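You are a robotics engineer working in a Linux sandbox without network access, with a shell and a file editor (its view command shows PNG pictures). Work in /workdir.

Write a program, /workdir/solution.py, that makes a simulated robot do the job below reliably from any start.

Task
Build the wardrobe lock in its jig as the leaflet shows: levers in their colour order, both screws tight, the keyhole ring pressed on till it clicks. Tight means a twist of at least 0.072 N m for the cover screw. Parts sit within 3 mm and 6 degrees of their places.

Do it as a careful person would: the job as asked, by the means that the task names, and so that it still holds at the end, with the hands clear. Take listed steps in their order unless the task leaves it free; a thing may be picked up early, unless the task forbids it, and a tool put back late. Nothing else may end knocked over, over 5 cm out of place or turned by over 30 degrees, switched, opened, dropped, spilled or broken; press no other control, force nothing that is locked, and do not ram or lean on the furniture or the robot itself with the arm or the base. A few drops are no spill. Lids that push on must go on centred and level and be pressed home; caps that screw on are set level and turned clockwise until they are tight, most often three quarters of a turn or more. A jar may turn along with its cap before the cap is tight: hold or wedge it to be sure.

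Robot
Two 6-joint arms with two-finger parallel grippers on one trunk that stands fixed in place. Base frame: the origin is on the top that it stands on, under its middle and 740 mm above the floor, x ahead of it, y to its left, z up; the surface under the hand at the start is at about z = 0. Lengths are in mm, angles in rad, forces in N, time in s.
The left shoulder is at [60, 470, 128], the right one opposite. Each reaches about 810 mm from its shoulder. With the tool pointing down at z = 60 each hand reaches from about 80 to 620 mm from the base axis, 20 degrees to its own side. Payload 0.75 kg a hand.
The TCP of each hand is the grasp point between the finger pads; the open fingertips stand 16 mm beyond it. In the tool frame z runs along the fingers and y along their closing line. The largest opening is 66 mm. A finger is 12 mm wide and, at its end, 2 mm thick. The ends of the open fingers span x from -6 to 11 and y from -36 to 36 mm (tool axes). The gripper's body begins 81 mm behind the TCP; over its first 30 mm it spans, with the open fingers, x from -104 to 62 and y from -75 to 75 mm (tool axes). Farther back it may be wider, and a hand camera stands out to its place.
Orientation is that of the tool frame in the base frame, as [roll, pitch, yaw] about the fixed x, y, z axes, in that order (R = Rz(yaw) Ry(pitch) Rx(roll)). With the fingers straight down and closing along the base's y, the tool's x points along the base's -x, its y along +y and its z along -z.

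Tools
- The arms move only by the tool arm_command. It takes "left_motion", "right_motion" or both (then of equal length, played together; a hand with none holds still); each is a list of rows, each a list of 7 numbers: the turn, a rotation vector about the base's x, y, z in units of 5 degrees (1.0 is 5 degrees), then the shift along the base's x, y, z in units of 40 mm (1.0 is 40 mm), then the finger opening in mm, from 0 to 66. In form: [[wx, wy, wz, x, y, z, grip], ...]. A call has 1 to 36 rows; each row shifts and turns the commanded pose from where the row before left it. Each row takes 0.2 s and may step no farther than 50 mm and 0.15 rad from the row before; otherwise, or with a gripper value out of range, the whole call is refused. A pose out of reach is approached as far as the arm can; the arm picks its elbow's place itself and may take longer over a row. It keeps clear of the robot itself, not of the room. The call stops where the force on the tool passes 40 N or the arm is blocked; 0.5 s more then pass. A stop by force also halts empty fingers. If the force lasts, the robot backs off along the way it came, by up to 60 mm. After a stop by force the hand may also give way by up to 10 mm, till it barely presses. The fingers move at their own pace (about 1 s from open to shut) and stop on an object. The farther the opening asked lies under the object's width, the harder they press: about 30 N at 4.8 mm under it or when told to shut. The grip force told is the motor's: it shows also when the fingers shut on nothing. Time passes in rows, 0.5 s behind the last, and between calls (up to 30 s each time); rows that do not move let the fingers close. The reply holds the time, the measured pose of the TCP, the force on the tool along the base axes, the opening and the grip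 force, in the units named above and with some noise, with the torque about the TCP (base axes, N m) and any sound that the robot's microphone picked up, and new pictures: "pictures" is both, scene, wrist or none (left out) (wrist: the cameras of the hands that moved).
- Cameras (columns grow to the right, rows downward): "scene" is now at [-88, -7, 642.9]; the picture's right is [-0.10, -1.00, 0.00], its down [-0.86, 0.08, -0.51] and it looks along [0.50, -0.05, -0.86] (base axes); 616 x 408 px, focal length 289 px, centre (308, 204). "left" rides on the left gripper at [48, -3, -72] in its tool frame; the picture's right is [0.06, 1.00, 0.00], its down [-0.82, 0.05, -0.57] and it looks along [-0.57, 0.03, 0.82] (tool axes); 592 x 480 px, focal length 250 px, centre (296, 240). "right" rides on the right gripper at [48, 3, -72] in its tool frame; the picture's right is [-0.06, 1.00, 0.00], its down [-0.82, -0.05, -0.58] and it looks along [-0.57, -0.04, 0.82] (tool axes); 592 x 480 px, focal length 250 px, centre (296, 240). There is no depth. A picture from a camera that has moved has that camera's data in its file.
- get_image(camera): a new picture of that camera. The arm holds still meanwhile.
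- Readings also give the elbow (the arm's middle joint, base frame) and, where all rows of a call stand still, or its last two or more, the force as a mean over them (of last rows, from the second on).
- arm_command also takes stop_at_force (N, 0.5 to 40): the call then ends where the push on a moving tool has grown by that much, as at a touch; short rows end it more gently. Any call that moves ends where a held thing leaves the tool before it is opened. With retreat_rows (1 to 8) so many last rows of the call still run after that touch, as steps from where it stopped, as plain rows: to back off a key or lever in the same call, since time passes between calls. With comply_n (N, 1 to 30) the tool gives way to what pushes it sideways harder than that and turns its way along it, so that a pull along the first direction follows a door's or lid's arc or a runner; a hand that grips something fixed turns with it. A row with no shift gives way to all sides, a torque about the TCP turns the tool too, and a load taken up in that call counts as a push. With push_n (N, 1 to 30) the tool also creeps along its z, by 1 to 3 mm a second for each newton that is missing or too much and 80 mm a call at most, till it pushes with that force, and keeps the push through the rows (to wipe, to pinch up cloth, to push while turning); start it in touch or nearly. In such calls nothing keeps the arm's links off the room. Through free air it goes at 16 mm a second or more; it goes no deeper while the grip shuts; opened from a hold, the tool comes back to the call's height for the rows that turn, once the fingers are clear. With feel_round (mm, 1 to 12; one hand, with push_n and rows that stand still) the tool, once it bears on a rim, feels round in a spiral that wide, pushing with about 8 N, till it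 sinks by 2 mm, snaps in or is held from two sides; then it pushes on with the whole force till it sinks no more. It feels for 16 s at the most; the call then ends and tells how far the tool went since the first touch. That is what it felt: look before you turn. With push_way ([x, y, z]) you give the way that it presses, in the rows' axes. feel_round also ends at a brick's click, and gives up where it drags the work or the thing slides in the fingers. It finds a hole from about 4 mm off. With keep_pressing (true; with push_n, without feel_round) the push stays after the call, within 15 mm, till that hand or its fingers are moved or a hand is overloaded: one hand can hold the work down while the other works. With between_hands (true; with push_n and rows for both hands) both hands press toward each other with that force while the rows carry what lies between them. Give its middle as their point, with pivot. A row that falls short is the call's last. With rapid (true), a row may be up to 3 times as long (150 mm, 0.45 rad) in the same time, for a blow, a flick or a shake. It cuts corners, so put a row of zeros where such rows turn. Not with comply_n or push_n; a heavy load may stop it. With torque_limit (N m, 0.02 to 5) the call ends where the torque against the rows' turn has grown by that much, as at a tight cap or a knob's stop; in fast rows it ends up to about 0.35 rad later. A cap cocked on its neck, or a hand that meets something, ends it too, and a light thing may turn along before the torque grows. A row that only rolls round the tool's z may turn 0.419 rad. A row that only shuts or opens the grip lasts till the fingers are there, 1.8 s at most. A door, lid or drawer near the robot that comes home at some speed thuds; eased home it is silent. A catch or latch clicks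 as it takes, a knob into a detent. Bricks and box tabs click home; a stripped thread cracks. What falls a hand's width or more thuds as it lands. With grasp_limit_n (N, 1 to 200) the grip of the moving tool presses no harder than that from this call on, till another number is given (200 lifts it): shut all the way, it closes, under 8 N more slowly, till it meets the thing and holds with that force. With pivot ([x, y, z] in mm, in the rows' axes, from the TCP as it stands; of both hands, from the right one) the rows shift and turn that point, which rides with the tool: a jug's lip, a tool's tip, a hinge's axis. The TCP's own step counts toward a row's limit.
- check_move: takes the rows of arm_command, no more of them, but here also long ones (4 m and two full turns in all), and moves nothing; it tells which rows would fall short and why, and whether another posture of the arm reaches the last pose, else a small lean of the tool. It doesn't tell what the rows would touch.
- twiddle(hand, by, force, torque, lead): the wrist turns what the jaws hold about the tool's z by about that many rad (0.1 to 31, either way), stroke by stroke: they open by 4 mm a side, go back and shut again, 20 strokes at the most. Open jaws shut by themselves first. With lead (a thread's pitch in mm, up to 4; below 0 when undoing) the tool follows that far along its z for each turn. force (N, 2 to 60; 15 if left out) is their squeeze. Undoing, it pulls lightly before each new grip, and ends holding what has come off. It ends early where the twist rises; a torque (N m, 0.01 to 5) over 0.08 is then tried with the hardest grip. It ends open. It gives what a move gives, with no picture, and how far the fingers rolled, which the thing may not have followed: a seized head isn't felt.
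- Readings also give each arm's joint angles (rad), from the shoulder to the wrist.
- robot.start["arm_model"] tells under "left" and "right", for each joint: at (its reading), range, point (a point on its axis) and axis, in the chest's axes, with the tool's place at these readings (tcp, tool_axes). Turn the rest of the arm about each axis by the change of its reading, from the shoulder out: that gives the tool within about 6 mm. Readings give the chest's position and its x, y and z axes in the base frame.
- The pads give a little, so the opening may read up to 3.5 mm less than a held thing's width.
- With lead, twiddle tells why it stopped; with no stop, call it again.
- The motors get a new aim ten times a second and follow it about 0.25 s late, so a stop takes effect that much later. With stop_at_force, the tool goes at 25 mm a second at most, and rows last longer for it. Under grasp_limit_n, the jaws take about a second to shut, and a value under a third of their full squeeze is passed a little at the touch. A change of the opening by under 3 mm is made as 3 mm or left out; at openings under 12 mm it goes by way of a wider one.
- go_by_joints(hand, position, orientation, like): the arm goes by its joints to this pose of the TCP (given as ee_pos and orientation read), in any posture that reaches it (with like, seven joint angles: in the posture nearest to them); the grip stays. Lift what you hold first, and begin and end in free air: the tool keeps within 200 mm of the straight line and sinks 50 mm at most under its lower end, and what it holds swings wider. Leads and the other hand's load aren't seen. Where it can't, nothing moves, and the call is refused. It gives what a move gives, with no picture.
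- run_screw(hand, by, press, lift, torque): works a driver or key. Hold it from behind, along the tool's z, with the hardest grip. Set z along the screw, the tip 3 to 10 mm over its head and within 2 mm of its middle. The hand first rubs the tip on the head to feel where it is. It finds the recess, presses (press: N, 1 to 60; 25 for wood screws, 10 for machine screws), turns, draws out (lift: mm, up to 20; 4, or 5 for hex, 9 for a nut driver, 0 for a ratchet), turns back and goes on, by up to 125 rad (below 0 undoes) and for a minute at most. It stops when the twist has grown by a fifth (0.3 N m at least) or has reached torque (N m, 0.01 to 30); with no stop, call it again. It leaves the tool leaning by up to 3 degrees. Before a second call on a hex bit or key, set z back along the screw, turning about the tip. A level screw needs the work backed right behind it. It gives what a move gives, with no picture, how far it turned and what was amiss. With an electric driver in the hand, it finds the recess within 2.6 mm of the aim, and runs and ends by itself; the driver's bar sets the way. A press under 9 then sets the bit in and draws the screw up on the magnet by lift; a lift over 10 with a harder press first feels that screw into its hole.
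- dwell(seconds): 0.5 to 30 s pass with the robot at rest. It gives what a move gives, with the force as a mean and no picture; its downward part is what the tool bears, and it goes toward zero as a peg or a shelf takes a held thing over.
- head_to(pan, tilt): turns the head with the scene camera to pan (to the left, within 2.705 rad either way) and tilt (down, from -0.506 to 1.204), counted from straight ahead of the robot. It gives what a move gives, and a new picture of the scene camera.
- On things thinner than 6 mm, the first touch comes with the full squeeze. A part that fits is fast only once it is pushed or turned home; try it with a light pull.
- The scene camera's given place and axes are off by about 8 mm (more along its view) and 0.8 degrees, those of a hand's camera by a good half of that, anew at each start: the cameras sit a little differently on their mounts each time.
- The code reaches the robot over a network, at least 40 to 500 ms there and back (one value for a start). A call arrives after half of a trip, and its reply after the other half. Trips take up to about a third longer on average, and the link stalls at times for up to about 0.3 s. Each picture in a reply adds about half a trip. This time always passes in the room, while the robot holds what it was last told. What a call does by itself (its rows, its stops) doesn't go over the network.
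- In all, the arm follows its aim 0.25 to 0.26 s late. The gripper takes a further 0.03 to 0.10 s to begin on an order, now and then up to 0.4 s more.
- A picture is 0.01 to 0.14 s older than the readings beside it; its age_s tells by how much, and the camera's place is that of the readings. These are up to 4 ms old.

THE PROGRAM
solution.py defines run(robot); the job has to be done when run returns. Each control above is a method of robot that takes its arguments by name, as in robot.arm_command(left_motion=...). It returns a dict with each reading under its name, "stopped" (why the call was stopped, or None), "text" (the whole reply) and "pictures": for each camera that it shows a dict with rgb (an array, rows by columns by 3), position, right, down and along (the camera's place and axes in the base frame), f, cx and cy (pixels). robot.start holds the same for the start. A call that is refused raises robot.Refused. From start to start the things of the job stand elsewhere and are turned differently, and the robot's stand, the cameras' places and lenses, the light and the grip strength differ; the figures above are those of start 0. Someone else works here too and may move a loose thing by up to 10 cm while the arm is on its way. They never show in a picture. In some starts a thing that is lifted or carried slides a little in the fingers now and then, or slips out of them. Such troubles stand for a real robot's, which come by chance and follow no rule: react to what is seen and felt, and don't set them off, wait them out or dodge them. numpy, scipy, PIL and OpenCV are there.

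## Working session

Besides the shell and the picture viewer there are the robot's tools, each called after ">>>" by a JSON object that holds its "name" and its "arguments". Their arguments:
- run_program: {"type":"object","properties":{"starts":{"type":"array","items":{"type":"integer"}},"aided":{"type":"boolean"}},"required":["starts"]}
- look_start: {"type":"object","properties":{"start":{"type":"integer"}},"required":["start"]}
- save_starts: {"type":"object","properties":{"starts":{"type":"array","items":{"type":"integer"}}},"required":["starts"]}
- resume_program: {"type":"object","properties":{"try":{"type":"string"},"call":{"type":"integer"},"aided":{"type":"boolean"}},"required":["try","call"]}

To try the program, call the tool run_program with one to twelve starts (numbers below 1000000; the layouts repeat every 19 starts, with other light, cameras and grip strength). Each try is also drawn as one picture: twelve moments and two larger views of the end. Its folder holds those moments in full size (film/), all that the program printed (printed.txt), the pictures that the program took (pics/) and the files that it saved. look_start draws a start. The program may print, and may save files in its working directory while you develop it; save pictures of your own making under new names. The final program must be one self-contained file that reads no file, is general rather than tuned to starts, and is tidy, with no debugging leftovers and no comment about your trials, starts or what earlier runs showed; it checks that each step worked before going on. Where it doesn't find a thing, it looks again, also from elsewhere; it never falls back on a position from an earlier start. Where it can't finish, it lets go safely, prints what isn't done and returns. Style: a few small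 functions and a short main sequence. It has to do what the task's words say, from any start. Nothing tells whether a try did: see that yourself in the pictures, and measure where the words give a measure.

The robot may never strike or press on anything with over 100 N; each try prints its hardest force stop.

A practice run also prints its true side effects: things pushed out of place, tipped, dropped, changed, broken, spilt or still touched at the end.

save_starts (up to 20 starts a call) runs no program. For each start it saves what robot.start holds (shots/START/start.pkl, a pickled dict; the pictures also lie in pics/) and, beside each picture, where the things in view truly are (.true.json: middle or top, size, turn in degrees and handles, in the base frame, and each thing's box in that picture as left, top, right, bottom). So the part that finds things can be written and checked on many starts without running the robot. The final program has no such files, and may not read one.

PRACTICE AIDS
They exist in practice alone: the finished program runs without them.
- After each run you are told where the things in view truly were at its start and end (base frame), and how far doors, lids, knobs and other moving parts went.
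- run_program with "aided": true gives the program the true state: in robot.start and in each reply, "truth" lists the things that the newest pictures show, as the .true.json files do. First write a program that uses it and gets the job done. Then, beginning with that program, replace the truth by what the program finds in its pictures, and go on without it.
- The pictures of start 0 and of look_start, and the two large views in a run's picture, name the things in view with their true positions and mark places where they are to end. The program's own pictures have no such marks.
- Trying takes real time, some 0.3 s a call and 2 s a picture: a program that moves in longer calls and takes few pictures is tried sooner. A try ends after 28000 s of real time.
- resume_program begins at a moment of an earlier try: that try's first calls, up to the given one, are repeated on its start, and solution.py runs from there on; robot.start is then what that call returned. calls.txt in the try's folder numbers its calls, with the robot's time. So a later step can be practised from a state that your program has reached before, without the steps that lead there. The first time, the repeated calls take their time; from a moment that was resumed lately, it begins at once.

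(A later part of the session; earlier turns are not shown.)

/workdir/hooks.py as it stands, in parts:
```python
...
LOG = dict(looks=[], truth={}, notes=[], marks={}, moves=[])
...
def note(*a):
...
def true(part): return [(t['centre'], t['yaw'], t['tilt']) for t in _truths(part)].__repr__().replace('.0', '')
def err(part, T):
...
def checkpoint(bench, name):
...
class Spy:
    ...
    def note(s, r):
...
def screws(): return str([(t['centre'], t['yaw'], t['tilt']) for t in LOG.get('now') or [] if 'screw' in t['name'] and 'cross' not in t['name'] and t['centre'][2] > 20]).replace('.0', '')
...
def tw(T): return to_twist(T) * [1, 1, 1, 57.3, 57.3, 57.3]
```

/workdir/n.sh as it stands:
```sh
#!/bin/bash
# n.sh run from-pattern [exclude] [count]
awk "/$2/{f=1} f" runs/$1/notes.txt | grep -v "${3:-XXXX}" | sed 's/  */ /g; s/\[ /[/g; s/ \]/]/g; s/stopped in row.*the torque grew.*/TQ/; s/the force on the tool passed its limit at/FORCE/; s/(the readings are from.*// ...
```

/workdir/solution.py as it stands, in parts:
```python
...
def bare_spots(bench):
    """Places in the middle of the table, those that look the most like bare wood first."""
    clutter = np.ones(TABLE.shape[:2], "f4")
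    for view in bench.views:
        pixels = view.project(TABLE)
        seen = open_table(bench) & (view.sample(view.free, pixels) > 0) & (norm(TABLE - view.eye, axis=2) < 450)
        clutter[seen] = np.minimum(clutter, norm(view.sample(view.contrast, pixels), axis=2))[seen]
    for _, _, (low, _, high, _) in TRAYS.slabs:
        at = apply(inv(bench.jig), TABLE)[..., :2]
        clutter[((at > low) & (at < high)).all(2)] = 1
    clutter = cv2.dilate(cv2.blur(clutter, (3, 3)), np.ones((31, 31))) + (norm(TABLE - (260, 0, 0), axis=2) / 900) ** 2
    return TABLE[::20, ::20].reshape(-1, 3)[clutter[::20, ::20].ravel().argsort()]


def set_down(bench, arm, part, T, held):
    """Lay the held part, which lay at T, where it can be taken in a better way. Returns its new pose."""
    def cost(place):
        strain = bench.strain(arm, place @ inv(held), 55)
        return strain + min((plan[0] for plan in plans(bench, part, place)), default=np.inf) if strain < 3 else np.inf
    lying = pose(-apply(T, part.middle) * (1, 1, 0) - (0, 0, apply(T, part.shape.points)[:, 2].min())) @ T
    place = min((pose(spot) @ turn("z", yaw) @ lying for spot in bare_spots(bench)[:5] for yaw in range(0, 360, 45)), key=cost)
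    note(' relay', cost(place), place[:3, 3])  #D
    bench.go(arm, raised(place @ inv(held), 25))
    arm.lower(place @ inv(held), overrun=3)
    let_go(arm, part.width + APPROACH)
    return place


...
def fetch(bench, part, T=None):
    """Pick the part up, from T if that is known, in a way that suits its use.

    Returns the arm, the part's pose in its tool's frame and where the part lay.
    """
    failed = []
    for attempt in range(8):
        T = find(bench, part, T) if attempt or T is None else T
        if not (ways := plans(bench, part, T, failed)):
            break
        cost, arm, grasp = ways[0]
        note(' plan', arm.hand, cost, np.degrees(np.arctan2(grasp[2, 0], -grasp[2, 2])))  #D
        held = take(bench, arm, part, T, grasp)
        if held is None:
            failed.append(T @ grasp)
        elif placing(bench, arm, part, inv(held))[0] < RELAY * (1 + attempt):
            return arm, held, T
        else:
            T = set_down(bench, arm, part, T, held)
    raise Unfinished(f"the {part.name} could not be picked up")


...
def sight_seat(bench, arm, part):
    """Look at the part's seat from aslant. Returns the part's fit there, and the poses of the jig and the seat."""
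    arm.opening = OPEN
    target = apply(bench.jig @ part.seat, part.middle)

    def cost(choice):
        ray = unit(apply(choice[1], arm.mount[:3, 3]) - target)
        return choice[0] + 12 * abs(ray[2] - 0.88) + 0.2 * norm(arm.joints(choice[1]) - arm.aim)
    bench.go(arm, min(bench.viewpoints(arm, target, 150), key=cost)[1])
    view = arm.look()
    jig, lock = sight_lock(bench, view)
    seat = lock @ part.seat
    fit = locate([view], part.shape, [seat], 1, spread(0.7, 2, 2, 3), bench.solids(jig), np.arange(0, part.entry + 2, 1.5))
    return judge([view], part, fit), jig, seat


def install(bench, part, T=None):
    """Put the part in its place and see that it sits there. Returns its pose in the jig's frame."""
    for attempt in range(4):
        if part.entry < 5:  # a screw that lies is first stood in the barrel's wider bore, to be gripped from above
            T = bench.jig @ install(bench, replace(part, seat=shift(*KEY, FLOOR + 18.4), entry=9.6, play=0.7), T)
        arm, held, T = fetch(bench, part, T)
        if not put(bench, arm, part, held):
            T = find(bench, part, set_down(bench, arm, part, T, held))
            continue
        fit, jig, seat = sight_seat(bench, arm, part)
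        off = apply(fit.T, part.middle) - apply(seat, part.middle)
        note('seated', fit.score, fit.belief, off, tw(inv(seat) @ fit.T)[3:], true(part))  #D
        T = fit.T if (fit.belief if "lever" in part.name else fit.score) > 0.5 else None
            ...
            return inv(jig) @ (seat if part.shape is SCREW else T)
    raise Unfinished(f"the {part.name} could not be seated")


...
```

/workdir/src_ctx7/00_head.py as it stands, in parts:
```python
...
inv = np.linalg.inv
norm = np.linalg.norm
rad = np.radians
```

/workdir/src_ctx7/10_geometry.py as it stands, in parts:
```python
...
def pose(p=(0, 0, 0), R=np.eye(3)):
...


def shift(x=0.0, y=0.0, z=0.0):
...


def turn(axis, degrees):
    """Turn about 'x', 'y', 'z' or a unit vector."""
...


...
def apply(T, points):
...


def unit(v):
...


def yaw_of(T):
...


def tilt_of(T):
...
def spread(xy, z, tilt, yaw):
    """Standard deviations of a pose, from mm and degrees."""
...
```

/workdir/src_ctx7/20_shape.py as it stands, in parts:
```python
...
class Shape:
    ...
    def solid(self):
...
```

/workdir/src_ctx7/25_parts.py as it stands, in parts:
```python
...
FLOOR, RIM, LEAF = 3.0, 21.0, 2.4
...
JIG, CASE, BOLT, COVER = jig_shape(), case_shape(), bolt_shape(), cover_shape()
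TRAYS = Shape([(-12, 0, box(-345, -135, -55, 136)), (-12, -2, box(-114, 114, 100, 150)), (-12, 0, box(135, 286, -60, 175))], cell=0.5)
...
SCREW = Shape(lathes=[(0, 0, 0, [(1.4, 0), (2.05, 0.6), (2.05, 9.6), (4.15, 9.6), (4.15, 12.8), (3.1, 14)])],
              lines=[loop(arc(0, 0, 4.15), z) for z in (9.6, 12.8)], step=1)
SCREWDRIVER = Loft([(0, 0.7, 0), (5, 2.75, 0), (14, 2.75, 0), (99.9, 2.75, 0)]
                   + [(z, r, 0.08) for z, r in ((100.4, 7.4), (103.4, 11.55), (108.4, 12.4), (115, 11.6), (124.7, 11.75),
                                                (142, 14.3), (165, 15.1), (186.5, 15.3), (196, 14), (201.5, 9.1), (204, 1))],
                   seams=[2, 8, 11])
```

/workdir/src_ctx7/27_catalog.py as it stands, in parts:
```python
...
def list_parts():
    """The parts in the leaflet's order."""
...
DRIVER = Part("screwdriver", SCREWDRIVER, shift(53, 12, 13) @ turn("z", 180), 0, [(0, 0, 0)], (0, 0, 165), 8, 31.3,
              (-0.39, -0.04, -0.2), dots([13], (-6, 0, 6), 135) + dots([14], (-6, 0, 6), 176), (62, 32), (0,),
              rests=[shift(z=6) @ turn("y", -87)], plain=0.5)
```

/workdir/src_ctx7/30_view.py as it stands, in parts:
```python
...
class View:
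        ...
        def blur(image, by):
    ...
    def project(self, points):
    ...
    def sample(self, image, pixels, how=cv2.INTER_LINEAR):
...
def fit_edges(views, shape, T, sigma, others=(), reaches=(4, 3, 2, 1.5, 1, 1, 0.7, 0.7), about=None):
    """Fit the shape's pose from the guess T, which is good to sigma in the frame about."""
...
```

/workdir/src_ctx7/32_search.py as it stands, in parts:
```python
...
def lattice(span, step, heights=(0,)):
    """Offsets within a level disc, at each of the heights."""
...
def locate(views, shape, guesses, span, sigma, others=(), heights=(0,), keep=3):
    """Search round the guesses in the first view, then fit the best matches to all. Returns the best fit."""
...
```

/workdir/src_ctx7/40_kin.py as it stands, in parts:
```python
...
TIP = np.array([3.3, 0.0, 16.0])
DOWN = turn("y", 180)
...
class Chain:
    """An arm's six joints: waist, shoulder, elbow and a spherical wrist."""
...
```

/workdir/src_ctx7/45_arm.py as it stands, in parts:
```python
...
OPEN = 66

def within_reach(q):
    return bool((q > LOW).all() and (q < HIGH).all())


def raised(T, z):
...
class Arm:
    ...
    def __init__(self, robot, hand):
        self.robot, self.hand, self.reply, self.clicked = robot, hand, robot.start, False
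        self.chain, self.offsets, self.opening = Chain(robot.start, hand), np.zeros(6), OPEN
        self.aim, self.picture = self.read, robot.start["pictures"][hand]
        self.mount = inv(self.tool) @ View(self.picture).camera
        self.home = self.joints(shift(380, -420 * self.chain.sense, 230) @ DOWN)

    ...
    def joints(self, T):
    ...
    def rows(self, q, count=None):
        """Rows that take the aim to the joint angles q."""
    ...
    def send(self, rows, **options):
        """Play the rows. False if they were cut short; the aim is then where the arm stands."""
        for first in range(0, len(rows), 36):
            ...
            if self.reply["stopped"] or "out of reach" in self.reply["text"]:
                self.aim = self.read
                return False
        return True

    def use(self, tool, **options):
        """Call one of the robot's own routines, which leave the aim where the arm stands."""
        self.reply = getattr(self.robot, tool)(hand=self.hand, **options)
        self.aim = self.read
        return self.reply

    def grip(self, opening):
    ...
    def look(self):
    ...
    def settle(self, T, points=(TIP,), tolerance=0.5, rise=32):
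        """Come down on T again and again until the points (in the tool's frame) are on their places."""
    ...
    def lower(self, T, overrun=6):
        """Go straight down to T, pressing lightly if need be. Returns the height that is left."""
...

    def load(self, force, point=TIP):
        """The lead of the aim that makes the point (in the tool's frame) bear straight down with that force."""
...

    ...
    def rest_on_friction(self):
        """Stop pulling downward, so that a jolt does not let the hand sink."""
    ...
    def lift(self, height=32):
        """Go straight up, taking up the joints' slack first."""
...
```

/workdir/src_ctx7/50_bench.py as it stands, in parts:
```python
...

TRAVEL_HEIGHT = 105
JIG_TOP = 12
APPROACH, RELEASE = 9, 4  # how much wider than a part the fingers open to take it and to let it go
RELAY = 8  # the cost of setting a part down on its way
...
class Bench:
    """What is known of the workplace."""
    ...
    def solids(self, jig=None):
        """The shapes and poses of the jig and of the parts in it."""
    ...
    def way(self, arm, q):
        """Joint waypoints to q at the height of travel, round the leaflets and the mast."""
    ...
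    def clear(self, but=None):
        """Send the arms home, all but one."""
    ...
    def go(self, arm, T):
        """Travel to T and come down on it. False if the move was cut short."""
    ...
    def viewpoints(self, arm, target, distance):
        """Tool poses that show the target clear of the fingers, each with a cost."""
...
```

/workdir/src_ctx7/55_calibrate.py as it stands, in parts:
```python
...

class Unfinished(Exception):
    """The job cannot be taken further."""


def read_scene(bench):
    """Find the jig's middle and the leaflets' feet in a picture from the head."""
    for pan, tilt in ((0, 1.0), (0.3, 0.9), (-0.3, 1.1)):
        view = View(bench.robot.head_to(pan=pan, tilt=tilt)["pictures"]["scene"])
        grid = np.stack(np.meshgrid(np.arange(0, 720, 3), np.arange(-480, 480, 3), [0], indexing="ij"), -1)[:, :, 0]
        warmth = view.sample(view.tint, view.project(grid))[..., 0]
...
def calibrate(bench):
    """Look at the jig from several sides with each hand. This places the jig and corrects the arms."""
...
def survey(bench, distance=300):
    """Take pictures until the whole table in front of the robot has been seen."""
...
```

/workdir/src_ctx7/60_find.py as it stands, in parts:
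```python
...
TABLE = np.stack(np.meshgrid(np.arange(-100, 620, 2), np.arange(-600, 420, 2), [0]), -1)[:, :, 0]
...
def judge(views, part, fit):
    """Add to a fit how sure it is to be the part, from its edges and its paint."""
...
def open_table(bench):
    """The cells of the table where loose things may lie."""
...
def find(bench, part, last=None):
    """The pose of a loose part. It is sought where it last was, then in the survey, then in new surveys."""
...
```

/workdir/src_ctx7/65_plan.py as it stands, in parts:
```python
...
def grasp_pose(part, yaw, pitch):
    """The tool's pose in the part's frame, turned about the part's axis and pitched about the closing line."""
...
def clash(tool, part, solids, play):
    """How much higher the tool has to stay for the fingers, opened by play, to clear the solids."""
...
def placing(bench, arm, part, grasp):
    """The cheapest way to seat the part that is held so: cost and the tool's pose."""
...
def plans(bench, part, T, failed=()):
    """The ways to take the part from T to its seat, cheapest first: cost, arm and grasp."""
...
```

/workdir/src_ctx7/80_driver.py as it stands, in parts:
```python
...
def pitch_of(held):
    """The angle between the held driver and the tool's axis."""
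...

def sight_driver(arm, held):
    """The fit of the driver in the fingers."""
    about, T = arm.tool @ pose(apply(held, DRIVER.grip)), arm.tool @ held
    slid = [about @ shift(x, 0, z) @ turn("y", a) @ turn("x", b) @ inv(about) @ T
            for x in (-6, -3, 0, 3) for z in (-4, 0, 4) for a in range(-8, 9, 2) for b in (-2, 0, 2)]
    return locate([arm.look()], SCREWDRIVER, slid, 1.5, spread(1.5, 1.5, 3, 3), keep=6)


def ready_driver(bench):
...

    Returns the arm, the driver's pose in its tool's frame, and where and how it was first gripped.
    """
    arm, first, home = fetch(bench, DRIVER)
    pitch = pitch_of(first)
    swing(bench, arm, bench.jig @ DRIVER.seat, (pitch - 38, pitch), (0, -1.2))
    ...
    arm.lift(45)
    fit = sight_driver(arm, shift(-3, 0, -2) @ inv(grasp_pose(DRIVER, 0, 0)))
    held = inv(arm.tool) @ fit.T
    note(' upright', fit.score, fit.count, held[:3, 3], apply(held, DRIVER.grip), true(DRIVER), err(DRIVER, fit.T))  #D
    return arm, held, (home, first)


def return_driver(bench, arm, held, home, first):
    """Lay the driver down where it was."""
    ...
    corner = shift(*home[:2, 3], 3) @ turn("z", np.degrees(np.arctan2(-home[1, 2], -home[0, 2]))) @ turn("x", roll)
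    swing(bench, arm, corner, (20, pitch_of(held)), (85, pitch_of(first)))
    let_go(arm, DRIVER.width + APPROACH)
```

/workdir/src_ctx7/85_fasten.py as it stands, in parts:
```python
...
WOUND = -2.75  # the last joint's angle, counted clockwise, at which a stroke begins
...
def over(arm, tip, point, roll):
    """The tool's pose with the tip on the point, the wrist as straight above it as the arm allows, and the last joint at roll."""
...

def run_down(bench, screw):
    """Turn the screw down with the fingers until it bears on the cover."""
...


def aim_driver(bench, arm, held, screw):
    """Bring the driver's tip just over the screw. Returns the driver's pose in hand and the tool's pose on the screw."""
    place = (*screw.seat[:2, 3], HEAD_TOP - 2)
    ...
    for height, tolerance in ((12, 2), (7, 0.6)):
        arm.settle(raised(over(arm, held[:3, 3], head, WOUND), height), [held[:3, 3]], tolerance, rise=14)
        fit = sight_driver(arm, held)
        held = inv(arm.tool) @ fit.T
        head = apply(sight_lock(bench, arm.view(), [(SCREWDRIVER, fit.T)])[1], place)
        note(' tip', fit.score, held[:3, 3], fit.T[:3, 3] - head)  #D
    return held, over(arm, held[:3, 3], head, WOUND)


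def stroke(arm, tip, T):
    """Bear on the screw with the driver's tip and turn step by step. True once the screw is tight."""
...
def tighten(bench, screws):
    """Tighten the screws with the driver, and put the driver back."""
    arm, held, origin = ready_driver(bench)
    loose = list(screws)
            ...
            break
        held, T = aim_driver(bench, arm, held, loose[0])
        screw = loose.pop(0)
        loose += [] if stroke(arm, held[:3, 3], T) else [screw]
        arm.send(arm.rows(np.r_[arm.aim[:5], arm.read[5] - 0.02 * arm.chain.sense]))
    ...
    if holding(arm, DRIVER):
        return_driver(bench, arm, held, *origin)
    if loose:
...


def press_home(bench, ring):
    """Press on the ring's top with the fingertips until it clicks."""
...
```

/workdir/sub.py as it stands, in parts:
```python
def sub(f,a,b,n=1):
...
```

```bash
cd /workdir && cat > src/70_handle.py <<'EOF'


# ---------------------------------------------------------------- taking and seating a part

def holding(arm, part):
    return -min(4, 0.2 * part.width) < arm.width - part.width < min(3.5, 0.15 * part.width)


def take(bench, arm, part, T, grasp):
    """Pick the part up. False if that failed and the hand is empty and clear."""
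    arm.opening = min(OPEN, part.width + APPROACH)
    bench.go(arm, raised(T @ grasp, 26))
    view = arm.look()
    fit = locate([view], part.shape, [T], 12, spread(4, 1, 1, 3))
    note(' hover', fit.score, fit.count, (fit.T - T)[:3, 3])  #D
    if fit.score < part.plain - 0.08:
        return False
    tool = fit.T @ grasp
    if arm.settle(raised(tool, 15), tolerance=0.9) and (left := arm.lower(tool)) < part.depth + 0.5:
        arm.rest_on_friction()
        arm.grip(0)
        note(' grip', left, arm.width, (inv(tool) @ arm.tool)[:3, 3])  #D
        if holding(arm, part):
            held = inv(arm.tool) @ fit.T
            arm.held = shift(y=-apply(held, part.grip)[1]) @ held
            if not (arm.lift(40) and holding(arm, part)):
                raise Slipped(arm, fit.T)
            return True
        arm.grip(part.width + APPROACH)
    else: note(' blocked', (inv(tool) @ arm.tool)[:3, 3])  #D
    arm.lift(40)
    return False


def bare_spots(bench):
    """Places in the middle of the table, those that look the most like bare wood first."""
    clutter = np.ones(TABLE.shape[:2], "f4")
    for view in bench.views:
        pixels = view.project(TABLE)
        seen = open_table(bench) & (view.sample(view.free, pixels) > 0) & (norm(TABLE - view.eye, axis=2) < 450)
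        clutter[seen] = np.minimum(clutter, norm(view.sample(view.contrast, pixels), axis=2))[seen]
    for _, _, (low, _, high, _) in TRAYS.slabs:
        at = apply(inv(bench.jig), TABLE)[..., :2]
        clutter[((at > low) & (at < high)).all(2)] = 1
    clutter = cv2.dilate(cv2.blur(clutter, (3, 3)), np.ones((31, 31))) + (norm(TABLE - (260, 0, 0), axis=2) / 900) ** 2
    return TABLE[::20, ::20].reshape(-1, 3)[clutter[::20, ::20].ravel().argsort()]


def let_go(arm, opening):
    arm.rest_on_friction()
    arm.held = None
    arm.grip(opening)
    arm.lift(45)


def set_down(bench, arm, part, T):
    """Lay the held part, which lay at T, where it can be taken in a better way. Returns its new pose."""
    def cost(place):
        strain = bench.strain(arm, place @ inv(arm.held), 55)
        return strain + min((plan[0] for plan in plans(bench, part, place)), default=np.inf) if strain < 3 else np.inf
    lying = pose(-apply(T, part.middle) * (1, 1, 0) - (0, 0, apply(T, part.shape.points)[:, 2].min())) @ T
    place = min((pose(spot) @ turn("z", yaw) @ lying for spot in bare_spots(bench)[:5] for yaw in range(0, 360, 45)), key=cost)
    note(' relay', cost(place), place[:3, 3])  #D
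    bench.go(arm, raised(place @ inv(arm.held), 25))
    arm.lower(place @ inv(arm.held), overrun=3)
    let_go(arm, part.width + APPROACH)
    return place


def fetch(bench, part, last=None):
    """Pick the part up in a way that suits its use. Returns the arm and where the part lay."""
    failed = []
    for attempt in range(8):
        last = find(bench, part, last)
        if not (ways := plans(bench, part, last, failed)):
            break
        cost, arm, grasp = ways[0]
        note(' plan', arm.hand, cost, np.degrees(np.arctan2(grasp[2, 0], -grasp[2, 2])))  #D
        if not take(bench, arm, part, last, grasp):
            failed.append(last @ grasp)
        elif placing(bench, arm, part, inv(arm.held))[0] < RELAY * (1 + attempt):
            return arm, last
        else:
            last = set_down(bench, arm, part, last)
    raise Unfinished(f"the {part.name} could not be picked up")


def sight_lock(bench, view, hand=()):
    """The poses of the jig and of the lock's frame in the view, the latter by the case and the cover if they are there."""
    fit = locate([view], JIG, [bench.jig], 5, spread(2, 1, 0.5, 1), bench.solids()[1:] + list(hand), keep=2)
    jig = lock = fit.T
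    for part, T in bench.built.items():
        if part.shape in (CASE, COVER):
            others = [solid for solid in bench.solids(jig) if solid[0] is not part.shape] + list(hand)
            T = fit_edges([view], part.shape, jig @ T, spread(0.4, 0.2, 0.15, 0.3), others, (2, 1.5, 1, 1, 0.7, 0.7)).T
            lock = T @ inv(part.seat)
    return jig, lock


def sight_held(arm, view, part):
    """Correct the part's pose in the fingers, where it may have slid."""
    if not holding(arm, part):
        raise Slipped(arm, arm.tool @ arm.held)
    T, about = arm.tool @ arm.held, arm.tool @ pose(apply(arm.held, part.grip))
    swivel = 0.1 if part.shape is SCREW else 1  # a screw is seen end on, which tells nothing of its lean
    fit = fit_edges([view], part.shape, T, [1.5, 0.7, 0.8, *rad([1.5, 1.5, 3]) * swivel], about=about)
    if fit.score < part.plain + 0.1:
        slid = [about @ shift(x, 0, z) @ turn("y", a * swivel) @ inv(about) @ T
                for x in (-3, 0, 3) for z in (-3, 0, 3) for a in range(-24, 25, 6)]
        other = locate([view], part.shape, slid, 1.5, spread(1.5, 1.5, 4 * swivel, 4), keep=5)
        fit = other if other.merit > fit.merit + 0.05 else fit
    note(' held', fit.score, fit.count, tw(inv(T) @ fit.T), true(part))  #D
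    arm.held = inv(arm.tool) @ fit.T


def line_up(bench, arm, part, seat):
    """Bring the held part just over its seat. Returns the tool's pose at the seat."""
    for attempt in range(4):
        view = arm.look()
        sight_held(arm, view, part)
        goal = sight_lock(bench, view, [(part.shape, arm.tool @ arm.held)])[1] @ seat @ inv(arm.held)
        keys = apply(arm.held, part.keys)
        miss = apply(arm.tool, keys) - apply(goal, keys)
        note(' miss', miss.ravel())  #D
        if attempt and norm(miss[:, :2], axis=1).max() < part.play * (1 + 0.3 * attempt) or attempt == 3:
            return goal
        arm.settle(raised(goal, part.entry + 5), keys, tolerance=0.9 * part.play)


def slide_on(bench, arm, part, seat):
    """Lower the held part onto its pins, a little aside each time that it is stopped short. True once it is on."""
    along = unit((inv(bench.jig) @ arm.tool)[:3, 0] * (1, 1, 0)) * part.play
    for aside in (0, 0, 1.5, -1.5, 3, -3):
        goal = line_up(bench, arm, part, pose(aside * along) @ seat)
        left = arm.lower(raised(goal, short := clash(goal, part, bench.solids(), RELEASE)))
        note(' lower', short, left, (apply(arm.tool @ arm.held, part.keys) - apply(goal @ arm.held, part.keys))[:, :2].ravel())  #D
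        if left < min(3, 0.3 * part.entry):
            return True
        arm.lift(20)
    return False


def feel_in(bench, arm, screw, seat):
    """Touch the cover with the held screw, then try round its hole until it sinks far below that. True once it is in."""
    def sound(offset):
        T = pose(offset) @ goal
        arm.settle(raised(T, 11), [arm.held[:3, 3]], tolerance=0.35)
        left = arm.touch(raised(T, -3))
        note('  sound', offset @ goal[:3, :3], ((arm.tool @ arm.held) - (goal @ arm.held))[:3, 3] * (1, 1, 0) @ (turn('z', yaw_of(goal)))[:3, :3], left - 3)  #D
        return left
    for _ in range(2):
        goal = line_up(bench, arm, screw, seat)
        cover = sound(7 * bench.jig[:3, 1])
        for offset in sorted(lattice(1.5, 0.75), key=norm)[:LOG.get('map', 0)]:  #D
            arm.lift(12); sound(offset); arm.look(); note('   ', screws())  #D
        for offset in sorted(lattice(1.6, 0.8), key=norm):
            arm.lift(12)
            if sound(offset) < cover - 3.6:
                arm.look(); note('   ', screws())  #D
                return True
        arm.lift(20)
    return False


def put(bench, arm, part):
    """Carry the held part to its seat and set it in. False if it would not go in."""
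    tool = placing(bench, arm, part, inv(arm.held))[1]
    seat = part.seat @ turn("z", yaw_of(inv(bench.jig) @ tool @ arm.held) * part.round)
    bench.go(arm, raised(tool, part.entry + 12))
    return (feel_in if part.shape is SCREW else slide_on)(bench, arm, part, seat)


def sight_seat(bench, arm, part):
    """Look at the part's seat from aslant. Returns the part's fit there, and the poses of the jig and the seat."""
    arm.opening = OPEN
    target = apply(bench.jig @ part.seat, part.middle)

    def cost(choice):
        ray = unit(apply(choice[1], arm.mount[:3, 3]) - target)
        return choice[0] + 12 * abs(ray[2] - 0.88) + 0.2 * norm(arm.joints(choice[1]) - arm.aim)
    bench.go(arm, min(bench.viewpoints(arm, target, 150), key=cost)[1])
    view = arm.look()
    jig, lock = sight_lock(bench, view)
    seat = lock @ part.seat
    fit = locate([view], part.shape, [seat], 1, spread(0.7, 2, 2, 3), bench.solids(jig), np.arange(0, part.entry + 2, 1.5))
    return judge([view], part, fit), jig, seat


def install(bench, part):
    """Put the part in its place and see that it sits there."""
    last = None
    for _ in range(6):
        try:
            arm, last = fetch(bench, part, last)
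            if not put(bench, arm, part):
                last = set_down(bench, arm, part, last)
                continue
            last = arm.tool @ arm.held
        except Slipped as slip:
            arm, last = slip.args
            arm.held = None
        let_go(arm, part.width + RELEASE)
        if norm(last[:2, 3] - (bench.jig @ part.seat)[:2, 3]) < 15:
            fit, jig, seat = sight_seat(bench, arm, part)
            off = apply(fit.T, part.middle) - apply(seat, part.middle)
            note('seated', fit.score, fit.belief, off, tw(inv(seat) @ fit.T)[3:], true(part))  #D
            if (fit.belief if "lever" in part.name else fit.score) > 0.55 and norm(off) < 2.5 and tilt_of(inv(seat) @ fit.T) < 6:
                bench.built[part] = inv(jig) @ (seat if part.shape is SCREW else fit.T)
                checkpoint(bench, part.name)  #D
                return
    raise Unfinished(f"the {part.name} could not be seated")
EOF
python - <<'EOF'
from sub import sub
sub('src/45_arm.py','''def within_reach(q):''','''class Unfinished(Exception):
    """The job cannot be taken further."""


class Slipped(Exception):
    """A held thing has left the fingers. The arguments are the arm and the thing's last pose."""


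def within_reach(q):''')
sub('src/55_calibrate.py','''class Unfinished(Exception):
    """The job cannot be taken further."""


''','')
sub('src/45_arm.py','''        self.chain, self.offsets, self.opening = Chain(robot.start, hand), np.zeros(6), OPEN
''','''        self.chain, self.offsets, self.opening = Chain(robot.start, hand), np.zeros(6), OPEN
        self.held = None  # the pose of the held thing in the tool's frame
''')
sub('src/45_arm.py','''                self.aim = self.read
                return False
        return True

    def use(self, tool, **options):
        """Call one of the robot's own routines, which leave the aim where the arm stands."""
        self.reply = getattr(self.robot, tool)(hand=self.hand, **options)
        self.aim = self.read
        return self.reply
''','''                self.aim = self.read
                if self.held is not None and "left the tool" in self.reply["text"]:
                    last, self.held = self.tool @ self.held, None
                    raise Slipped(self, last)
                return False
        return True
''')
sub('src/45_arm.py','''    def load(self, force''','''    def touch(self, T):
        """Step down until the hand is at T or bears lightly on something. Returns the height that is left."""
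        heights = [self.tool[2, 3] - T[2, 3]]
        for z in np.arange(heights[0] - 2.5, -10, -2.5):
            self.send(self.rows(self.joints(raised(T, z))))
            heights.append(self.tool[2, 3] - T[2, 3])
            if heights[-1] < 0 or len(heights) > 4 and heights[-3] - heights[-1] < 1.2:
                break
        note('   touch', heights)  #D
        return heights[-1]

    def load(self, force''')
sub('src/50_bench.py','TRAVEL_HEIGHT = 105','TRAVEL_HEIGHT = 90')
sub('src/80_driver.py','''def sight_driver(arm, held):
    """The fit of the driver in the fingers."""
    about, T = arm.tool @ pose(apply(held, DRIVER.grip)), arm.tool @ held''','''def sight_driver(arm):
    """Correct the driver's pose in the fingers."""
    about, T = arm.tool @ pose(apply(arm.held, DRIVER.grip)), arm.tool @ arm.held''')
sub('src/80_driver.py','''    return locate([arm.look()], SCREWDRIVER, slid, 1.5, spread(1.5, 1.5, 3, 3), keep=6)
''','''    fit = locate([arm.look()], SCREWDRIVER, slid, 1.5, spread(1.5, 1.5, 3, 3), keep=6)
    arm.held = inv(arm.tool) @ fit.T
    note(' driver', fit.score, fit.count, arm.held[:3, 3], apply(arm.held, DRIVER.grip))  #D
''')
sub('src/80_driver.py','''    Returns the arm, the driver's pose in its tool's frame, and where and how it was first gripped.
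    """
    arm, first, home = fetch(bench, DRIVER)
    pitch = pitch_of(first)''','''    Returns the arm, and where and how the driver was first gripped.
    """
    arm, home = fetch(bench, DRIVER)
    first, pitch = arm.held, pitch_of(arm.held)''')
sub('src/80_driver.py','''    fit = sight_driver(arm, shift(-3, 0, -2) @ inv(grasp_pose(DRIVER, 0, 0)))
    held = inv(arm.tool) @ fit.T
    note(' upright', fit.score, fit.count, held[:3, 3], apply(held, DRIVER.grip), true(DRIVER), err(DRIVER, fit.T))  #D
    return arm, held, (home, first)''','''    arm.held = shift(-3, 0, -2) @ inv(grasp_pose(DRIVER, 0, 0))
    sight_driver(arm)
    return arm, (home, first)''')
sub('src/80_driver.py','def return_driver(bench, arm, held, home, first)','def return_driver(bench, arm, home, first)')
sub('src/80_driver.py','(20, pitch_of(held))','(20, pitch_of(arm.held))')
sub('src/85_fasten.py','''def aim_driver(bench, arm, held, screw):
    """Bring the driver's tip just over the screw. Returns the driver's pose in hand and the tool's pose on the screw."""''','''def aim_driver(bench, arm, screw):
    """Bring the driver's tip just over the screw. Returns the tool's pose on the screw."""''')
sub('src/85_fasten.py','''        arm.settle(raised(over(arm, held[:3, 3], head, WOUND), height), [held[:3, 3]], tolerance, rise=14)
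        fit = sight_driver(arm, held)
        held = inv(arm.tool) @ fit.T
        head = apply(sight_lock(bench, arm.view(), [(SCREWDRIVER, fit.T)])[1], place)
        note(' tip', fit.score, held[:3, 3], fit.T[:3, 3] - head)  #D
    return held, over(arm, held[:3, 3], head, WOUND)''','''        arm.settle(raised(over(arm, arm.held[:3, 3], head, WOUND), height), [arm.held[:3, 3]], tolerance, rise=14)
        sight_driver(arm)
        head = apply(sight_lock(bench, arm.view(), [(SCREWDRIVER, arm.tool @ arm.held)])[1], place)
        note(' tip', (arm.tool @ arm.held)[:3, 3] - head)  #D
    return over(arm, arm.held[:3, 3], head, WOUND)''')
sub('src/85_fasten.py','arm, held, origin = ready_driver','arm, origin = ready_driver')
sub('src/85_fasten.py','held, T = aim_driver(bench, arm, held, loose[0])','T = aim_driver(bench, arm, loose[0])')
sub('src/85_fasten.py','stroke(arm, held[:3, 3], T)','stroke(arm, arm.held[:3, 3], T)')
sub('src/85_fasten.py','return_driver(bench, arm, held, *origin)','return_driver(bench, arm, *origin)')
sub('src/85_fasten.py','''def run_down(''','''def square(bench, case, cover):
    """Line the cover up with the case by closing the fingers across both, at the end that its pins leave loose."""
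    grasp = [shift(-33, 0, RIM) @ turn("z", yaw) @ turn("y", pitch) @ DOWN @ pose((0, 0, 3) - TIP)
             for pitch in (0, -10, 10, -20, 20) for yaw in (0, 180)]
    arm, grasp = min(((arm, T) for arm in bench.arms for T in grasp), key=lambda way: bench.strain(way[0], bench.jig @ way[1]) + 9 * way[1][2, 0] ** 2)
    arm.opening = OPEN
    bench.go(arm, raised(bench.jig @ grasp, 30))
    T = sight_lock(bench, arm.look())[0] @ bench.built[case] @ grasp
    arm.settle(raised(T, 14))
    left = arm.lower(T)
    arm.rest_on_friction()
    arm.grip(0)
    note(' square', left, arm.width, tw(inv(T) @ arm.tool), tw(inv(bench.built[case] @ cover.seat) @ bench.built[cover]))  #D
    let_go(arm, OPEN)
    del bench.built[cover]
    fit, jig, seat = sight_seat(bench, arm, cover)
    note(' squared', fit.score, tw(inv(seat) @ fit.T))  #D
    bench.built[case], bench.built[cover] = inv(jig) @ seat @ inv(cover.seat), inv(jig) @ fit.T


def run_down(''')
open('/workdir/src/90_main.py','w').write('''

# ---------------------------------------------------------------- the job

def build(bench):
    case, *works, cover, first, second, ring = list_parts()
    bench.clear()
    calibrate(bench)
    survey(bench)
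    checkpoint(bench, 'survey')  #D
    for part in (case, *works, cover):
        install(bench, part)
    square(bench, case, cover)
    survey(bench)
    for screw in (first, second):
        install(bench, screw)
    for screw in (first, second):
        run_down(bench, screw)
    checkpoint(bench, 'run down')  #D
    tighten(bench, (first, second))
    checkpoint(bench, 'tight')  #D
    install(bench, ring)
    press_home(bench, ring)


def run(robot):
    bench = Bench(robot)
    LOG['bench'] = bench; LOG['map'] = 13  #D
    try:
        build(bench)
    except Unfinished as problem:
        print("Not done:", problem)
    bench.clear()
''')
EOF
./build.sh hooks.py
```

```text
1732 solution.py
```

>>> {"name": "run_program", "arguments": {"starts": [3,7,18], "aided": true}}

```text
start 3: the program ran to its end; ended at 1740 s after 633 calls; force stops 0; side effects: none; picture: runs/044_start3/film.png
truly, at the start (base frame, mm): lock case middle [214.0, -266.0, 27.0], turned 90.0 degrees; lock bolt middle [313.0, -239.0, 31.0], turned -90.0 degrees; guide sleeve middle [155.0, 87.0, 9.0], turned 66.0 degrees; key barrel middle [328.0, 73.0, 14.0], turned 80.0 degrees; red lock lever middle [352.0, 250.0, 23.0], turned -90.0 degrees; white lock lever middle [233.0, 178.0, 23.0], turned -93.0 degrees; blue lock lever middle [293.0, 250.0, 23.0], turned -89.0 degrees; purple lock lever middle [352.0, 158.0, 23.0], turned -90.0 degrees; green lock lever middle [230.0, 258.0, 23.0], turned -90.0 degrees; black lock lever middle [295.0, 169.0, 23.0], turned -89.0 degrees; lock cover middle [388.0, -247.0, 23.0], turned -90.0 degrees; cover screw middle [462.0, -295.0, 4.0], turned -47.0 degrees; keyhole ring middle [442.0, -14.0, 4.0], turned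 49.0 degrees; lock leaflet middle [582.0, -30.0, 133.0], turned -90.0 degrees; cross screwdriver middle [378.0, -397.0, 15.0], turned 26.0 degrees; new spring middle [243.0, 510.0, 20.0], turned -90.0 degrees
truly, at the end (base frame, mm): lock case middle [253.0, -30.0, 27.0], turned -90.0 degrees; lock bolt middle [264.0, -20.0, 24.0], turned -90.0 degrees; key barrel middle [237.0, -30.0, 29.0], turned 124.0 degrees; red lock lever middle [352.0, 250.0, 23.0], turned -90.0 degrees; white lock lever middle [233.0, 178.0, 23.0], turned -93.0 degrees; blue lock lever middle [293.0, 250.0, 23.0], turned -89.0 degrees; purple lock lever middle [352.0, 158.0, 23.0], turned -90.0 degrees; green lock lever middle [230.0, 258.0, 23.0], turned -90.0 degrees; black lock lever middle [295.0, 169.0, 23.0], turned -89.0 degrees; lock cover middle [388.0, -247.0, 23.0], turned -90.0 degrees; keyhole ring middle [442.0, -14.0, 4.0], turned 49.0 degrees; cross screwdriver middle [378.0, -397.0, 15.0], turned 26.0 degrees; new spring middle [243.0, 510.0, 20.0], turned -90.0 degrees; latch tongue middle [293.0, 690.0, 87.0], turned -90.0 degrees; bridge plate middle [283.0, 690.0, 92.0], turned -90.0 degrees; handle leaflet middle [582.0, 690.0, 133.0], turned -90.0 degrees
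Not done: the guide sleeve was not found
cpu 166 looks 186 calls 633

start 7: the program ran to its end; ended at 1413 s after 506 calls; force stops 0; side effects: none; picture: runs/044_start7/film.png
truly, at the start (base frame, mm): lock case middle [156.0, -214.0, 22.0], turned -3.0 degrees; lock bolt middle [313.0, -239.0, 31.0], turned -90.0 degrees; guide sleeve middle [103.0, -35.0, 9.0], turned 35.0 degrees; key barrel middle [165.0, 74.0, 14.0], turned -16.0 degrees; red lock lever middle [354.0, 255.0, 23.0], turned -85.0 degrees; white lock lever middle [231.0, 178.0, 23.0], turned -84.0 degrees; blue lock lever middle [296.0, 244.0, 23.0], turned -89.0 degrees; purple lock lever middle [352.0, 158.0, 23.0], turned -90.0 degrees; green lock lever middle [235.0, 265.0, 23.0], turned -94.0 degrees; black lock lever middle [291.0, 158.0, 23.0], turned -90.0 degrees; lock cover middle [391.0, -237.0, 23.0], turned -87.0 degrees; keyhole ring middle [444.0, -69.0, 4.0], turned 67.0 degrees; lock leaflet middle [582.0, -30.0, 133.0], turned -90.0 degrees; new spring middle [243.0, 510.0, 20.0], turned -90.0 degrees; cross screwdriver middle [353.0, -401.0, 15.0], turned 30.0 degrees
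truly, at the end (base frame, mm): lock case middle [254.0, -30.0, 27.0], turned -90.0 degrees; lock bolt middle [263.0, -20.0, 24.0], turned -90.0 degrees; guide sleeve middle [247.0, 1.0, 24.0], turned -13.0 degrees; key barrel middle [237.0, -30.0, 29.0], turned 71.0 degrees; white lock lever middle [263.0, -39.0, 22.0], turned -90.0 degrees; blue lock lever middle [258.0, -26.0, 24.0], turned -98.0 degrees; purple lock lever middle [352.0, 158.0, 23.0], turned -90.0 degrees; green lock lever middle [235.0, 265.0, 23.0], turned -94.0 degrees; black lock lever middle [262.0, -39.0, 26.0], turned -90.0 degrees; lock cover middle [391.0, -237.0, 23.0], turned -87.0 degrees; cover screw middle [169.0, -20.0, 4.0], turned 116.0 degrees; keyhole ring middle [444.0, -69.0, 4.0], turned 67.0 degrees; cross screwdriver middle [353.0, -401.0, 15.0], turned 30.0 degrees; new spring middle [243.0, 510.0, 20.0], turned -90.0 degrees; bridge plate middle [283.0, 690.0, 92.0], turned -90.0 degrees; latch tongue middle [293.0, 690.0, 87.0], turned -90.0 degrees
Not done: the blue lever was not found
cpu 240 looks 158 calls 506

start 18: the program ran to its end; ended at 1235 s after 452 calls; force stops 0; side effects: none; picture: runs/044_start18/film.png
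truly, at the start (base frame, mm): lock case middle [164.0, -149.0, 22.0], turned -109.0 degrees; lock bolt middle [313.0, -189.0, 31.0], turned -90.0 degrees; guide sleeve middle [254.0, 139.0, 9.0], turned -161.0 degrees; key barrel middle [140.0, 49.0, 14.0], turned 104.0 degrees; red lock lever middle [354.0, 314.0, 23.0], turned -86.0 degrees; white lock lever middle [234.0, 220.0, 23.0], turned -92.0 degrees; blue lock lever middle [290.0, 308.0, 23.0], turned -90.0 degrees; purple lock lever middle [352.0, 208.0, 23.0], turned -90.0 degrees; green lock lever middle [230.0, 308.0, 23.0], turned -90.0 degrees; black lock lever middle [292.0, 204.0, 23.0], turned -86.0 degrees; lock cover middle [396.0, -187.0, 23.0], turned -93.0 degrees; cover screw middle [336.0, 53.0, 4.0], turned -155.0 degrees; keyhole ring middle [75.0, 188.0, 4.0], turned 0.0 degrees; lock leaflet middle [547.0, -15.0, 133.0], turned -91.0 degrees; new spring middle [243.0, 560.0, 20.0], turned -90.0 degrees; cross screwdriver middle [254.0, -358.0, 15.0], turned 23.0 degrees
truly, at the end (base frame, mm): lock case middle [254.0, 20.0, 27.0], turned -90.0 degrees; lock bolt middle [263.0, 28.0, 34.0], turned -92.0 degrees; key barrel middle [140.0, 49.0, 14.0], turned 104.0 degrees; red lock lever middle [354.0, 314.0, 23.0], turned -86.0 degrees; white lock lever middle [234.0, 220.0, 23.0], turned -92.0 degrees; blue lock lever middle [290.0, 308.0, 23.0], turned -90.0 degrees; purple lock lever middle [352.0, 208.0, 23.0], turned -90.0 degrees; green lock lever middle [230.0, 308.0, 23.0], turned -90.0 degrees; black lock lever middle [292.0, 204.0, 23.0], turned -86.0 degrees; lock cover middle [396.0, -187.0, 23.0], turned -93.0 degrees; keyhole ring middle [75.0, 188.0, 4.0], turned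 0.0 degrees; cross screwdriver middle [254.0, -358.0, 15.0], turned 23.0 degrees; new spring middle [243.0, 560.0, 20.0], turned -90.0 degrees; latch tongue middle [293.0, 740.0, 87.0], turned -90.0 degrees; bridge plate middle [283.0, 740.0, 92.0], turned -90.0 degrees; handle leaflet middle [581.0, 740.0, 133.0], turned -90.0 degrees
Not done: the bolt was not found
cpu 195 looks 123 calls 452
```

```bash
cd /workdir; ./n.sh 044_start3 "done survey" "settle" 90; echo; ./n.sh 044_start18 "done case" "settle" 40
```

```text
60/22 ==== done survey
65/24 inspect case 0.78 0.77 [0.4 -0.7 -0.6]
65/24 plan right 0.56 8.00
67/25 hover 0.81 647 [0.1 0.1 -0.]
71/25 grip -0.14 57.10 [0.2 -0.5 0.6]
74/26 held 0.83 610 [0.2 -0.3 -2.3 -0.2 0.5 0.2] [([251, -32, 41], -89, 1)]
74/26 miss [-1.9 -2.4 14.3 -1.5 -2.4 14.5]
81/27 held 0.81 610 [-0. -0. -0. -0. 0. 0.] [([253, -30, 42], -90, 0)]
81/27 miss [-0.3 -0.8 15.9 -0.2 -0.8 15.4]
82/27 lower 0 -0.31 [-0.5 -1.5 -0.6 -1.5]
87/28 seated 0.79 0.79 [-0.1 -0.1 0.3] [-0. 0.2 -0.1] [([253, -30, 27], -90, 0)]
87/28 ==== done case
91/30 inspect bolt 0.81 0.72 [-0.1 -0.9 0.2]
91/30 plan right 0.04 -0.00
93/31 hover 0.74 178 [0.1 0.2 0.]
99/31 grip -0.09 19.30 [0.3 -0.3 0.4]
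102/32 held 0.76 160 [-0.4 -0.1 0.1 -1.2 -0.4 -0.3] [([263, -19, 57], -90, 1)]
102/32 miss [0. -0. 34. -0.2 -0. 34.6]
112/33 held 0.74 162 [0.4 -0.1 2.3 -0.6 -2.4 -0.] [([263, -20, 55], -90, 2)]
112/33 miss [-0.2 -0.5 30.7 -0.4 -0.4 32.8]
115/34 held 0.74 162 [0.1 -0. 0.6 -0. -0.6 -0.1] [([263, -20, 53], -90, 2)]
115/34 miss [0.1 -0.6 31.2 -0.2 -0.6 31.9]
118/34 lower 0 17.68 [1.4 3.6 1.3 3.7]
120/35 held 0.58 139 [0.1 -0.2 0.8 0.6 -0.6 -0.] [([265, -14, 70], -90, 4)]
120/35 miss [2.9 6.1 46.5 3.3 6.1 44.2]
125/36 held 0.68 162 [0.1 -0.3 -0.1 -1.2 -0.2 -0.5] [([263, -20, 57], -91, 3)]
125/36 miss [0.2 -0.5 31.9 -0.6 -0.5 31.9]
131/37 held 0.61 162 [-0. 0. -0. -0.4 -0.1 0.1] [([263, -20, 55], -90, 4)]
131/37 miss [-0.2 -0.6 29.7 -0.1 -0.6 30.2]
134/37 lower 0 15.08 [1.2 4.9 1.2 5.]
136/38 held 0.56 134 [-0.3 0.2 8.2 1.8 -6.2 0.1] [([265, -14, 67], -90, 9)]
136/38 miss [2.2 6.4 39.4 2.3 6.5 42.7]
140/39 held 0.72 132 [2.2 0.2 2.8 1.4 -4.8 0.6] [([263, -22, 56], -90, 4)]
140/39 miss [-0.3 -3. 30.4 0.2 -2.8 34.9]
150/40 held 0.75 132 [0.1 -0.1 0.3 -0.3 -0. -0.2] [([263, -19, 54], -91, 1)]
150/40 miss [0.3 -0.3 33. -0.3 -0.2 33.]
153/40 lower 6.22 11.55 [2.2 3.9 2.2 3.9]
155/41 held 0.62 136 [-1.2 -0.6 2.4 -0.8 0.8 -0.2] [([265, -16, 58], -91, 4)]
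155/41 miss [2.4 3.5 34.3 2.5 3.6 32.7]
164/42 held 0.61 145 [0.9 0.4 1.4 0.9 -1.9 0.2] [([263, -19, 56], -91, 6)]
164/42 miss [0.8 -1. 31.5 0.5 -1. 33.2]
170/43 held 0.74 130 [0.8 -0. -2.3 -0.4 -0.1 -0.1] [([263, -19, 53], -91, 1)]
170/43 miss [0.2 -1. 31.1 0. -1. 31.1]
172/44 held 0.70 130 [0.1 -0. 0.2 -0.1 -0.1 0.] [([262, -18, 52], -91, 1)]
172/44 miss [-0.3 -0.2 31.7 -0.2 -0.2 31.7]
175/44 lower 3.05 14.05 [0.6 3.8 0.8 3.9]
177/45 held 0.40 147 [0.2 -0.7 1.5 -1.8 -1. -0.8] [([265, -15, 62], -90, 9)]
177/45 miss [1.8 5.2 31.6 1.4 5.2 31.6]
180/46 held 0.50 160 [-3.1 -0.5 -5.9 -0.9 12.4 -0.6] [([263, -20, 61], -90, 10)]
180/46 miss [0.3 1.9 33.6 -0.5 3.3 21.5]
182/47 held 0.44 162 [-0. -0. -0.3 -0.3 0.2 -0.2] [([262, -19, 69], -89, 22)]
182/47 miss [-0.2 -0.2 32.6 -0.4 -0.2 32.1]
185/47 lower 14.32 4.90 [1.1 3.8 1.1 3.8]
187/48 held 0.40 160 [0.1 -0. -0.2 -0.3 -0.1 0.1] [([264, -16, 68], -89, 22)]
187/48 miss [1.2 0.8 30.5 1.4 0.8 29.9]
194/49 held 0.46 162 [0. -0.1 0.2 -0.1 -0.1 -0.2] [([263, -16, 68], -89, 22)]
194/49 miss [0.5 -0.3 30.5 0.2 -0.3 30.8]
200/50 held 0.44 162 [0. -0.1 0.1 -0.3 0. -0.2] [([263, -16, 70], -89, 22)]
200/50 miss [0.1 -0.4 33.4 -0.1 -0.4 33.3]
203/50 lower 7.74 8.22 [1.2 6.3 1.2 6.3]
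204/50 relay 0.09 [138.6 -125.8 0.7]
214/52 again bolt 0.82 [0.2 -0.7 2.3]
214/52 plan right 0.04 -0.00
216/53 hover 0.84 178 [-0.3 -0.3 -0.3]
220/53 grip -1.10 19.30 [0.9 1. 0.7]
223/54 held 0.75 135 [-0.2 0.5 -0.6 0.4 0.2 0.6] [([263, -18, 55], -90, 0)]
223/54 miss [0.1 0.9 31.8 0.3 0.9 32.2]
234/55 held 0.77 123 [-0.3 -0.4 -2.3 0.4 1.5 -0.6] [([263, -20, 48], -90, 2)]
234/55 miss [0.3 -0.4 27.3 -0.1 -0.4 26.]
238/56 held 0.81 124 [-0.1 0. -0.6 0.2 0. -0.] [([262, -19, 55], -90, 1)]
238/56 miss [0.1 0.1 32.3 0. 0.1 32.2]
240/56 lower 0 0.48 [0.2 0.2 0.3 0.2]
245/57 seated 0.82 0.82 [0.1 0.1 1.8] [0.8 -1.5 -0.2] [([263, -19, 24], -90, 0)]
245/57 ==== done bolt
250/59 inspect key barrel 0.74 0.06 [30.5 6.7 -0.5]
254/61 inspect key barrel 0.50 0.30 [-92.6 160.2 0.2]
282/73 inspect key barrel 0.76 0.69 [0.4 -0.4 -0.2]
282/73 plan left 0.03 -0.00
284/74 hover 0.74 110 [-0.1 0.1 -0.3]
288/74 grip -0.48 10.90 [-0.5 -0.4 -0.5]
291/75 held 0.72 57 [0.1 -0.5 0.1 -0.2 0.1 0.1] [([238, -30, 54], 124, 1)]
291/75 miss [1.8 -0.1 25.5]
296/76 held 0.81 57 [-0.3 -0.2 0.1 -0.5 0.6 0.1] [([236, -29, 47], 125, 1)]
296/76 miss [-0.2 0.3 18.4]
298/76 lower 0 0.02 [0.6 0.]
303/77 seated 0.75 0.75 [-0.2 0.2 1.5] [0.4 -0.4 -0.1] [([236, -30, 29], 125, 0)]
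303/77 ==== done key barrel
307/79 inspect guide sleeve 0.64 0.80 [0. -0.4 -0.5]
307/79 plan left 0.92 -0.00
309/80 hover 0.85 70 [0.4 -0.5 -0.3]

85/28 ==== done case
89/30 inspect bolt 0.80 0.78 [-2.4 -2.6 -0.5]
89/30 plan right 1.22 -8.00
91/31 hover 0.73 204 [0.1 0.4 -0.]
96/31 grip -0.57 19.20 [1. -0.2 1.6]
99/32 held 0.69 152 [0.2 -0.1 1. 0.2 -0.6 0.1] [([262, 31, 55], -90, 1)]
99/32 miss [-1.2 -0.5 32.5 -1.2 -0.5 33.7]
110/33 held 0.78 148 [0.7 0. 2.2 -0.2 -1.8 0.2] [([263, 30, 52], -90, 2)]
110/33 miss [-0.4 -2.3 29.1 -0.3 -2.3 31.2]
117/34 held 0.75 147 [0.1 -0. 0.2 0.1 -0. -0.1] [([263, 32, 52], -90, 1)]
117/34 miss [-0.5 0. 30.9 -0.7 0. 30.8]
125/35 held 0.74 147 [-0.1 -0. -0.2 -0.1 0.2 -0.] [([263, 32, 52], -90, 1)]
125/35 miss [0.1 -0.2 31.1 0.4 -0.2 30.7]
128/35 lower 2.48 17.61 [1. 2.1 1. 2.1]
130/36 held 0.69 148 [-0.2 -0.3 -0.3 -0.2 -0.1 -0.1] [([265, 36, 63], -91, 2)]
130/36 miss [3.6 4.5 42.3 2.8 4.5 40.4]
141/37 held 0.72 146 [0.4 0.1 1. -0.1 -0.6 -0.] [([263, 31, 52], -90, 1)]
141/37 miss [0.1 -0.8 30.4 0.1 -0.8 30.8]
150/38 held 0.77 144 [0.2 0. 0.4 0.3 -0.2 -0.] [([263, 33, 51], -90, 1)]
150/38 miss [0. 0.1 29.6 -0.2 0.1 30.]
153/38 lower 2.94 16.90 [0.5 2.6 0.5 2.6]
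155/39 held 0.69 142 [0.4 -0.2 1.6 0.2 -1.7 -0.3] [([265, 36, 65], -90, 2)]
155/39 miss [3.3 4. 44.4 2.9 4. 43.4]
163/40 held 0.77 142 [0.1 0. 0.2 -0.1 0. 0.1] [([263, 32, 55], -89, 1)]
163/40 miss [-0.3 0.1 35.1 0.3 0.1 34.8]
166/40 lower 7.31 9.07 [1.7 4.7 1.4 4.7]
168/41 held 0.48 153 [-2.6 -0.6 -1.2 -0.4 7.1 -1.1] [([265, 37, 64], -90, 14)]
168/41 miss [3.2 5.5 32.7 1.3 6.2 24.4]
179/42 held 0.53 153 [1.8 0.5 2.7 -1.6 -8. 1.] [([263, 32, 56], -88, 16)]
179/42 miss [-1.2 -3.4 20.2 -0.2 -2.8 28.3]
187/43 held 0.51 152 [0.1 -0. 0.5 0. -0.3 -0.1] [([262, 33, 64], -89, 8)]
187/43 miss [0.1 0.1 35.8 0.3 0.1 35.8]
190/43 lower 4.96 12.09 [2.3 4.4 2.4 4.4]
192/44 held 0.47 146 [-0.1 -0.3 0.2 0.8 -0.2 -0.6] [([265, 37, 68], -90, 10)]
192/44 miss [3.3 6.1 37.6 2.9 6.2 35.8]
203/45 held 0.48 151 [0.2 0.2 0.4 -0.4 -0.4 0.4] [([263, 31, 59], -89, 8)]
203/45 miss [-0.3 -0. 30.7 0.2 -0. 31.]
206/45 lower 11.36 6.13 [1.3 4.4 1.1 4.4]
208/46 held 0.46 146 [-0.1 -0.3 0.1 0.5 0.1 -0.4] [([264, 34, 58], -90, 10)]
208/46 miss [2.9 0.5 28.4 2. 0.5 27.4]
```

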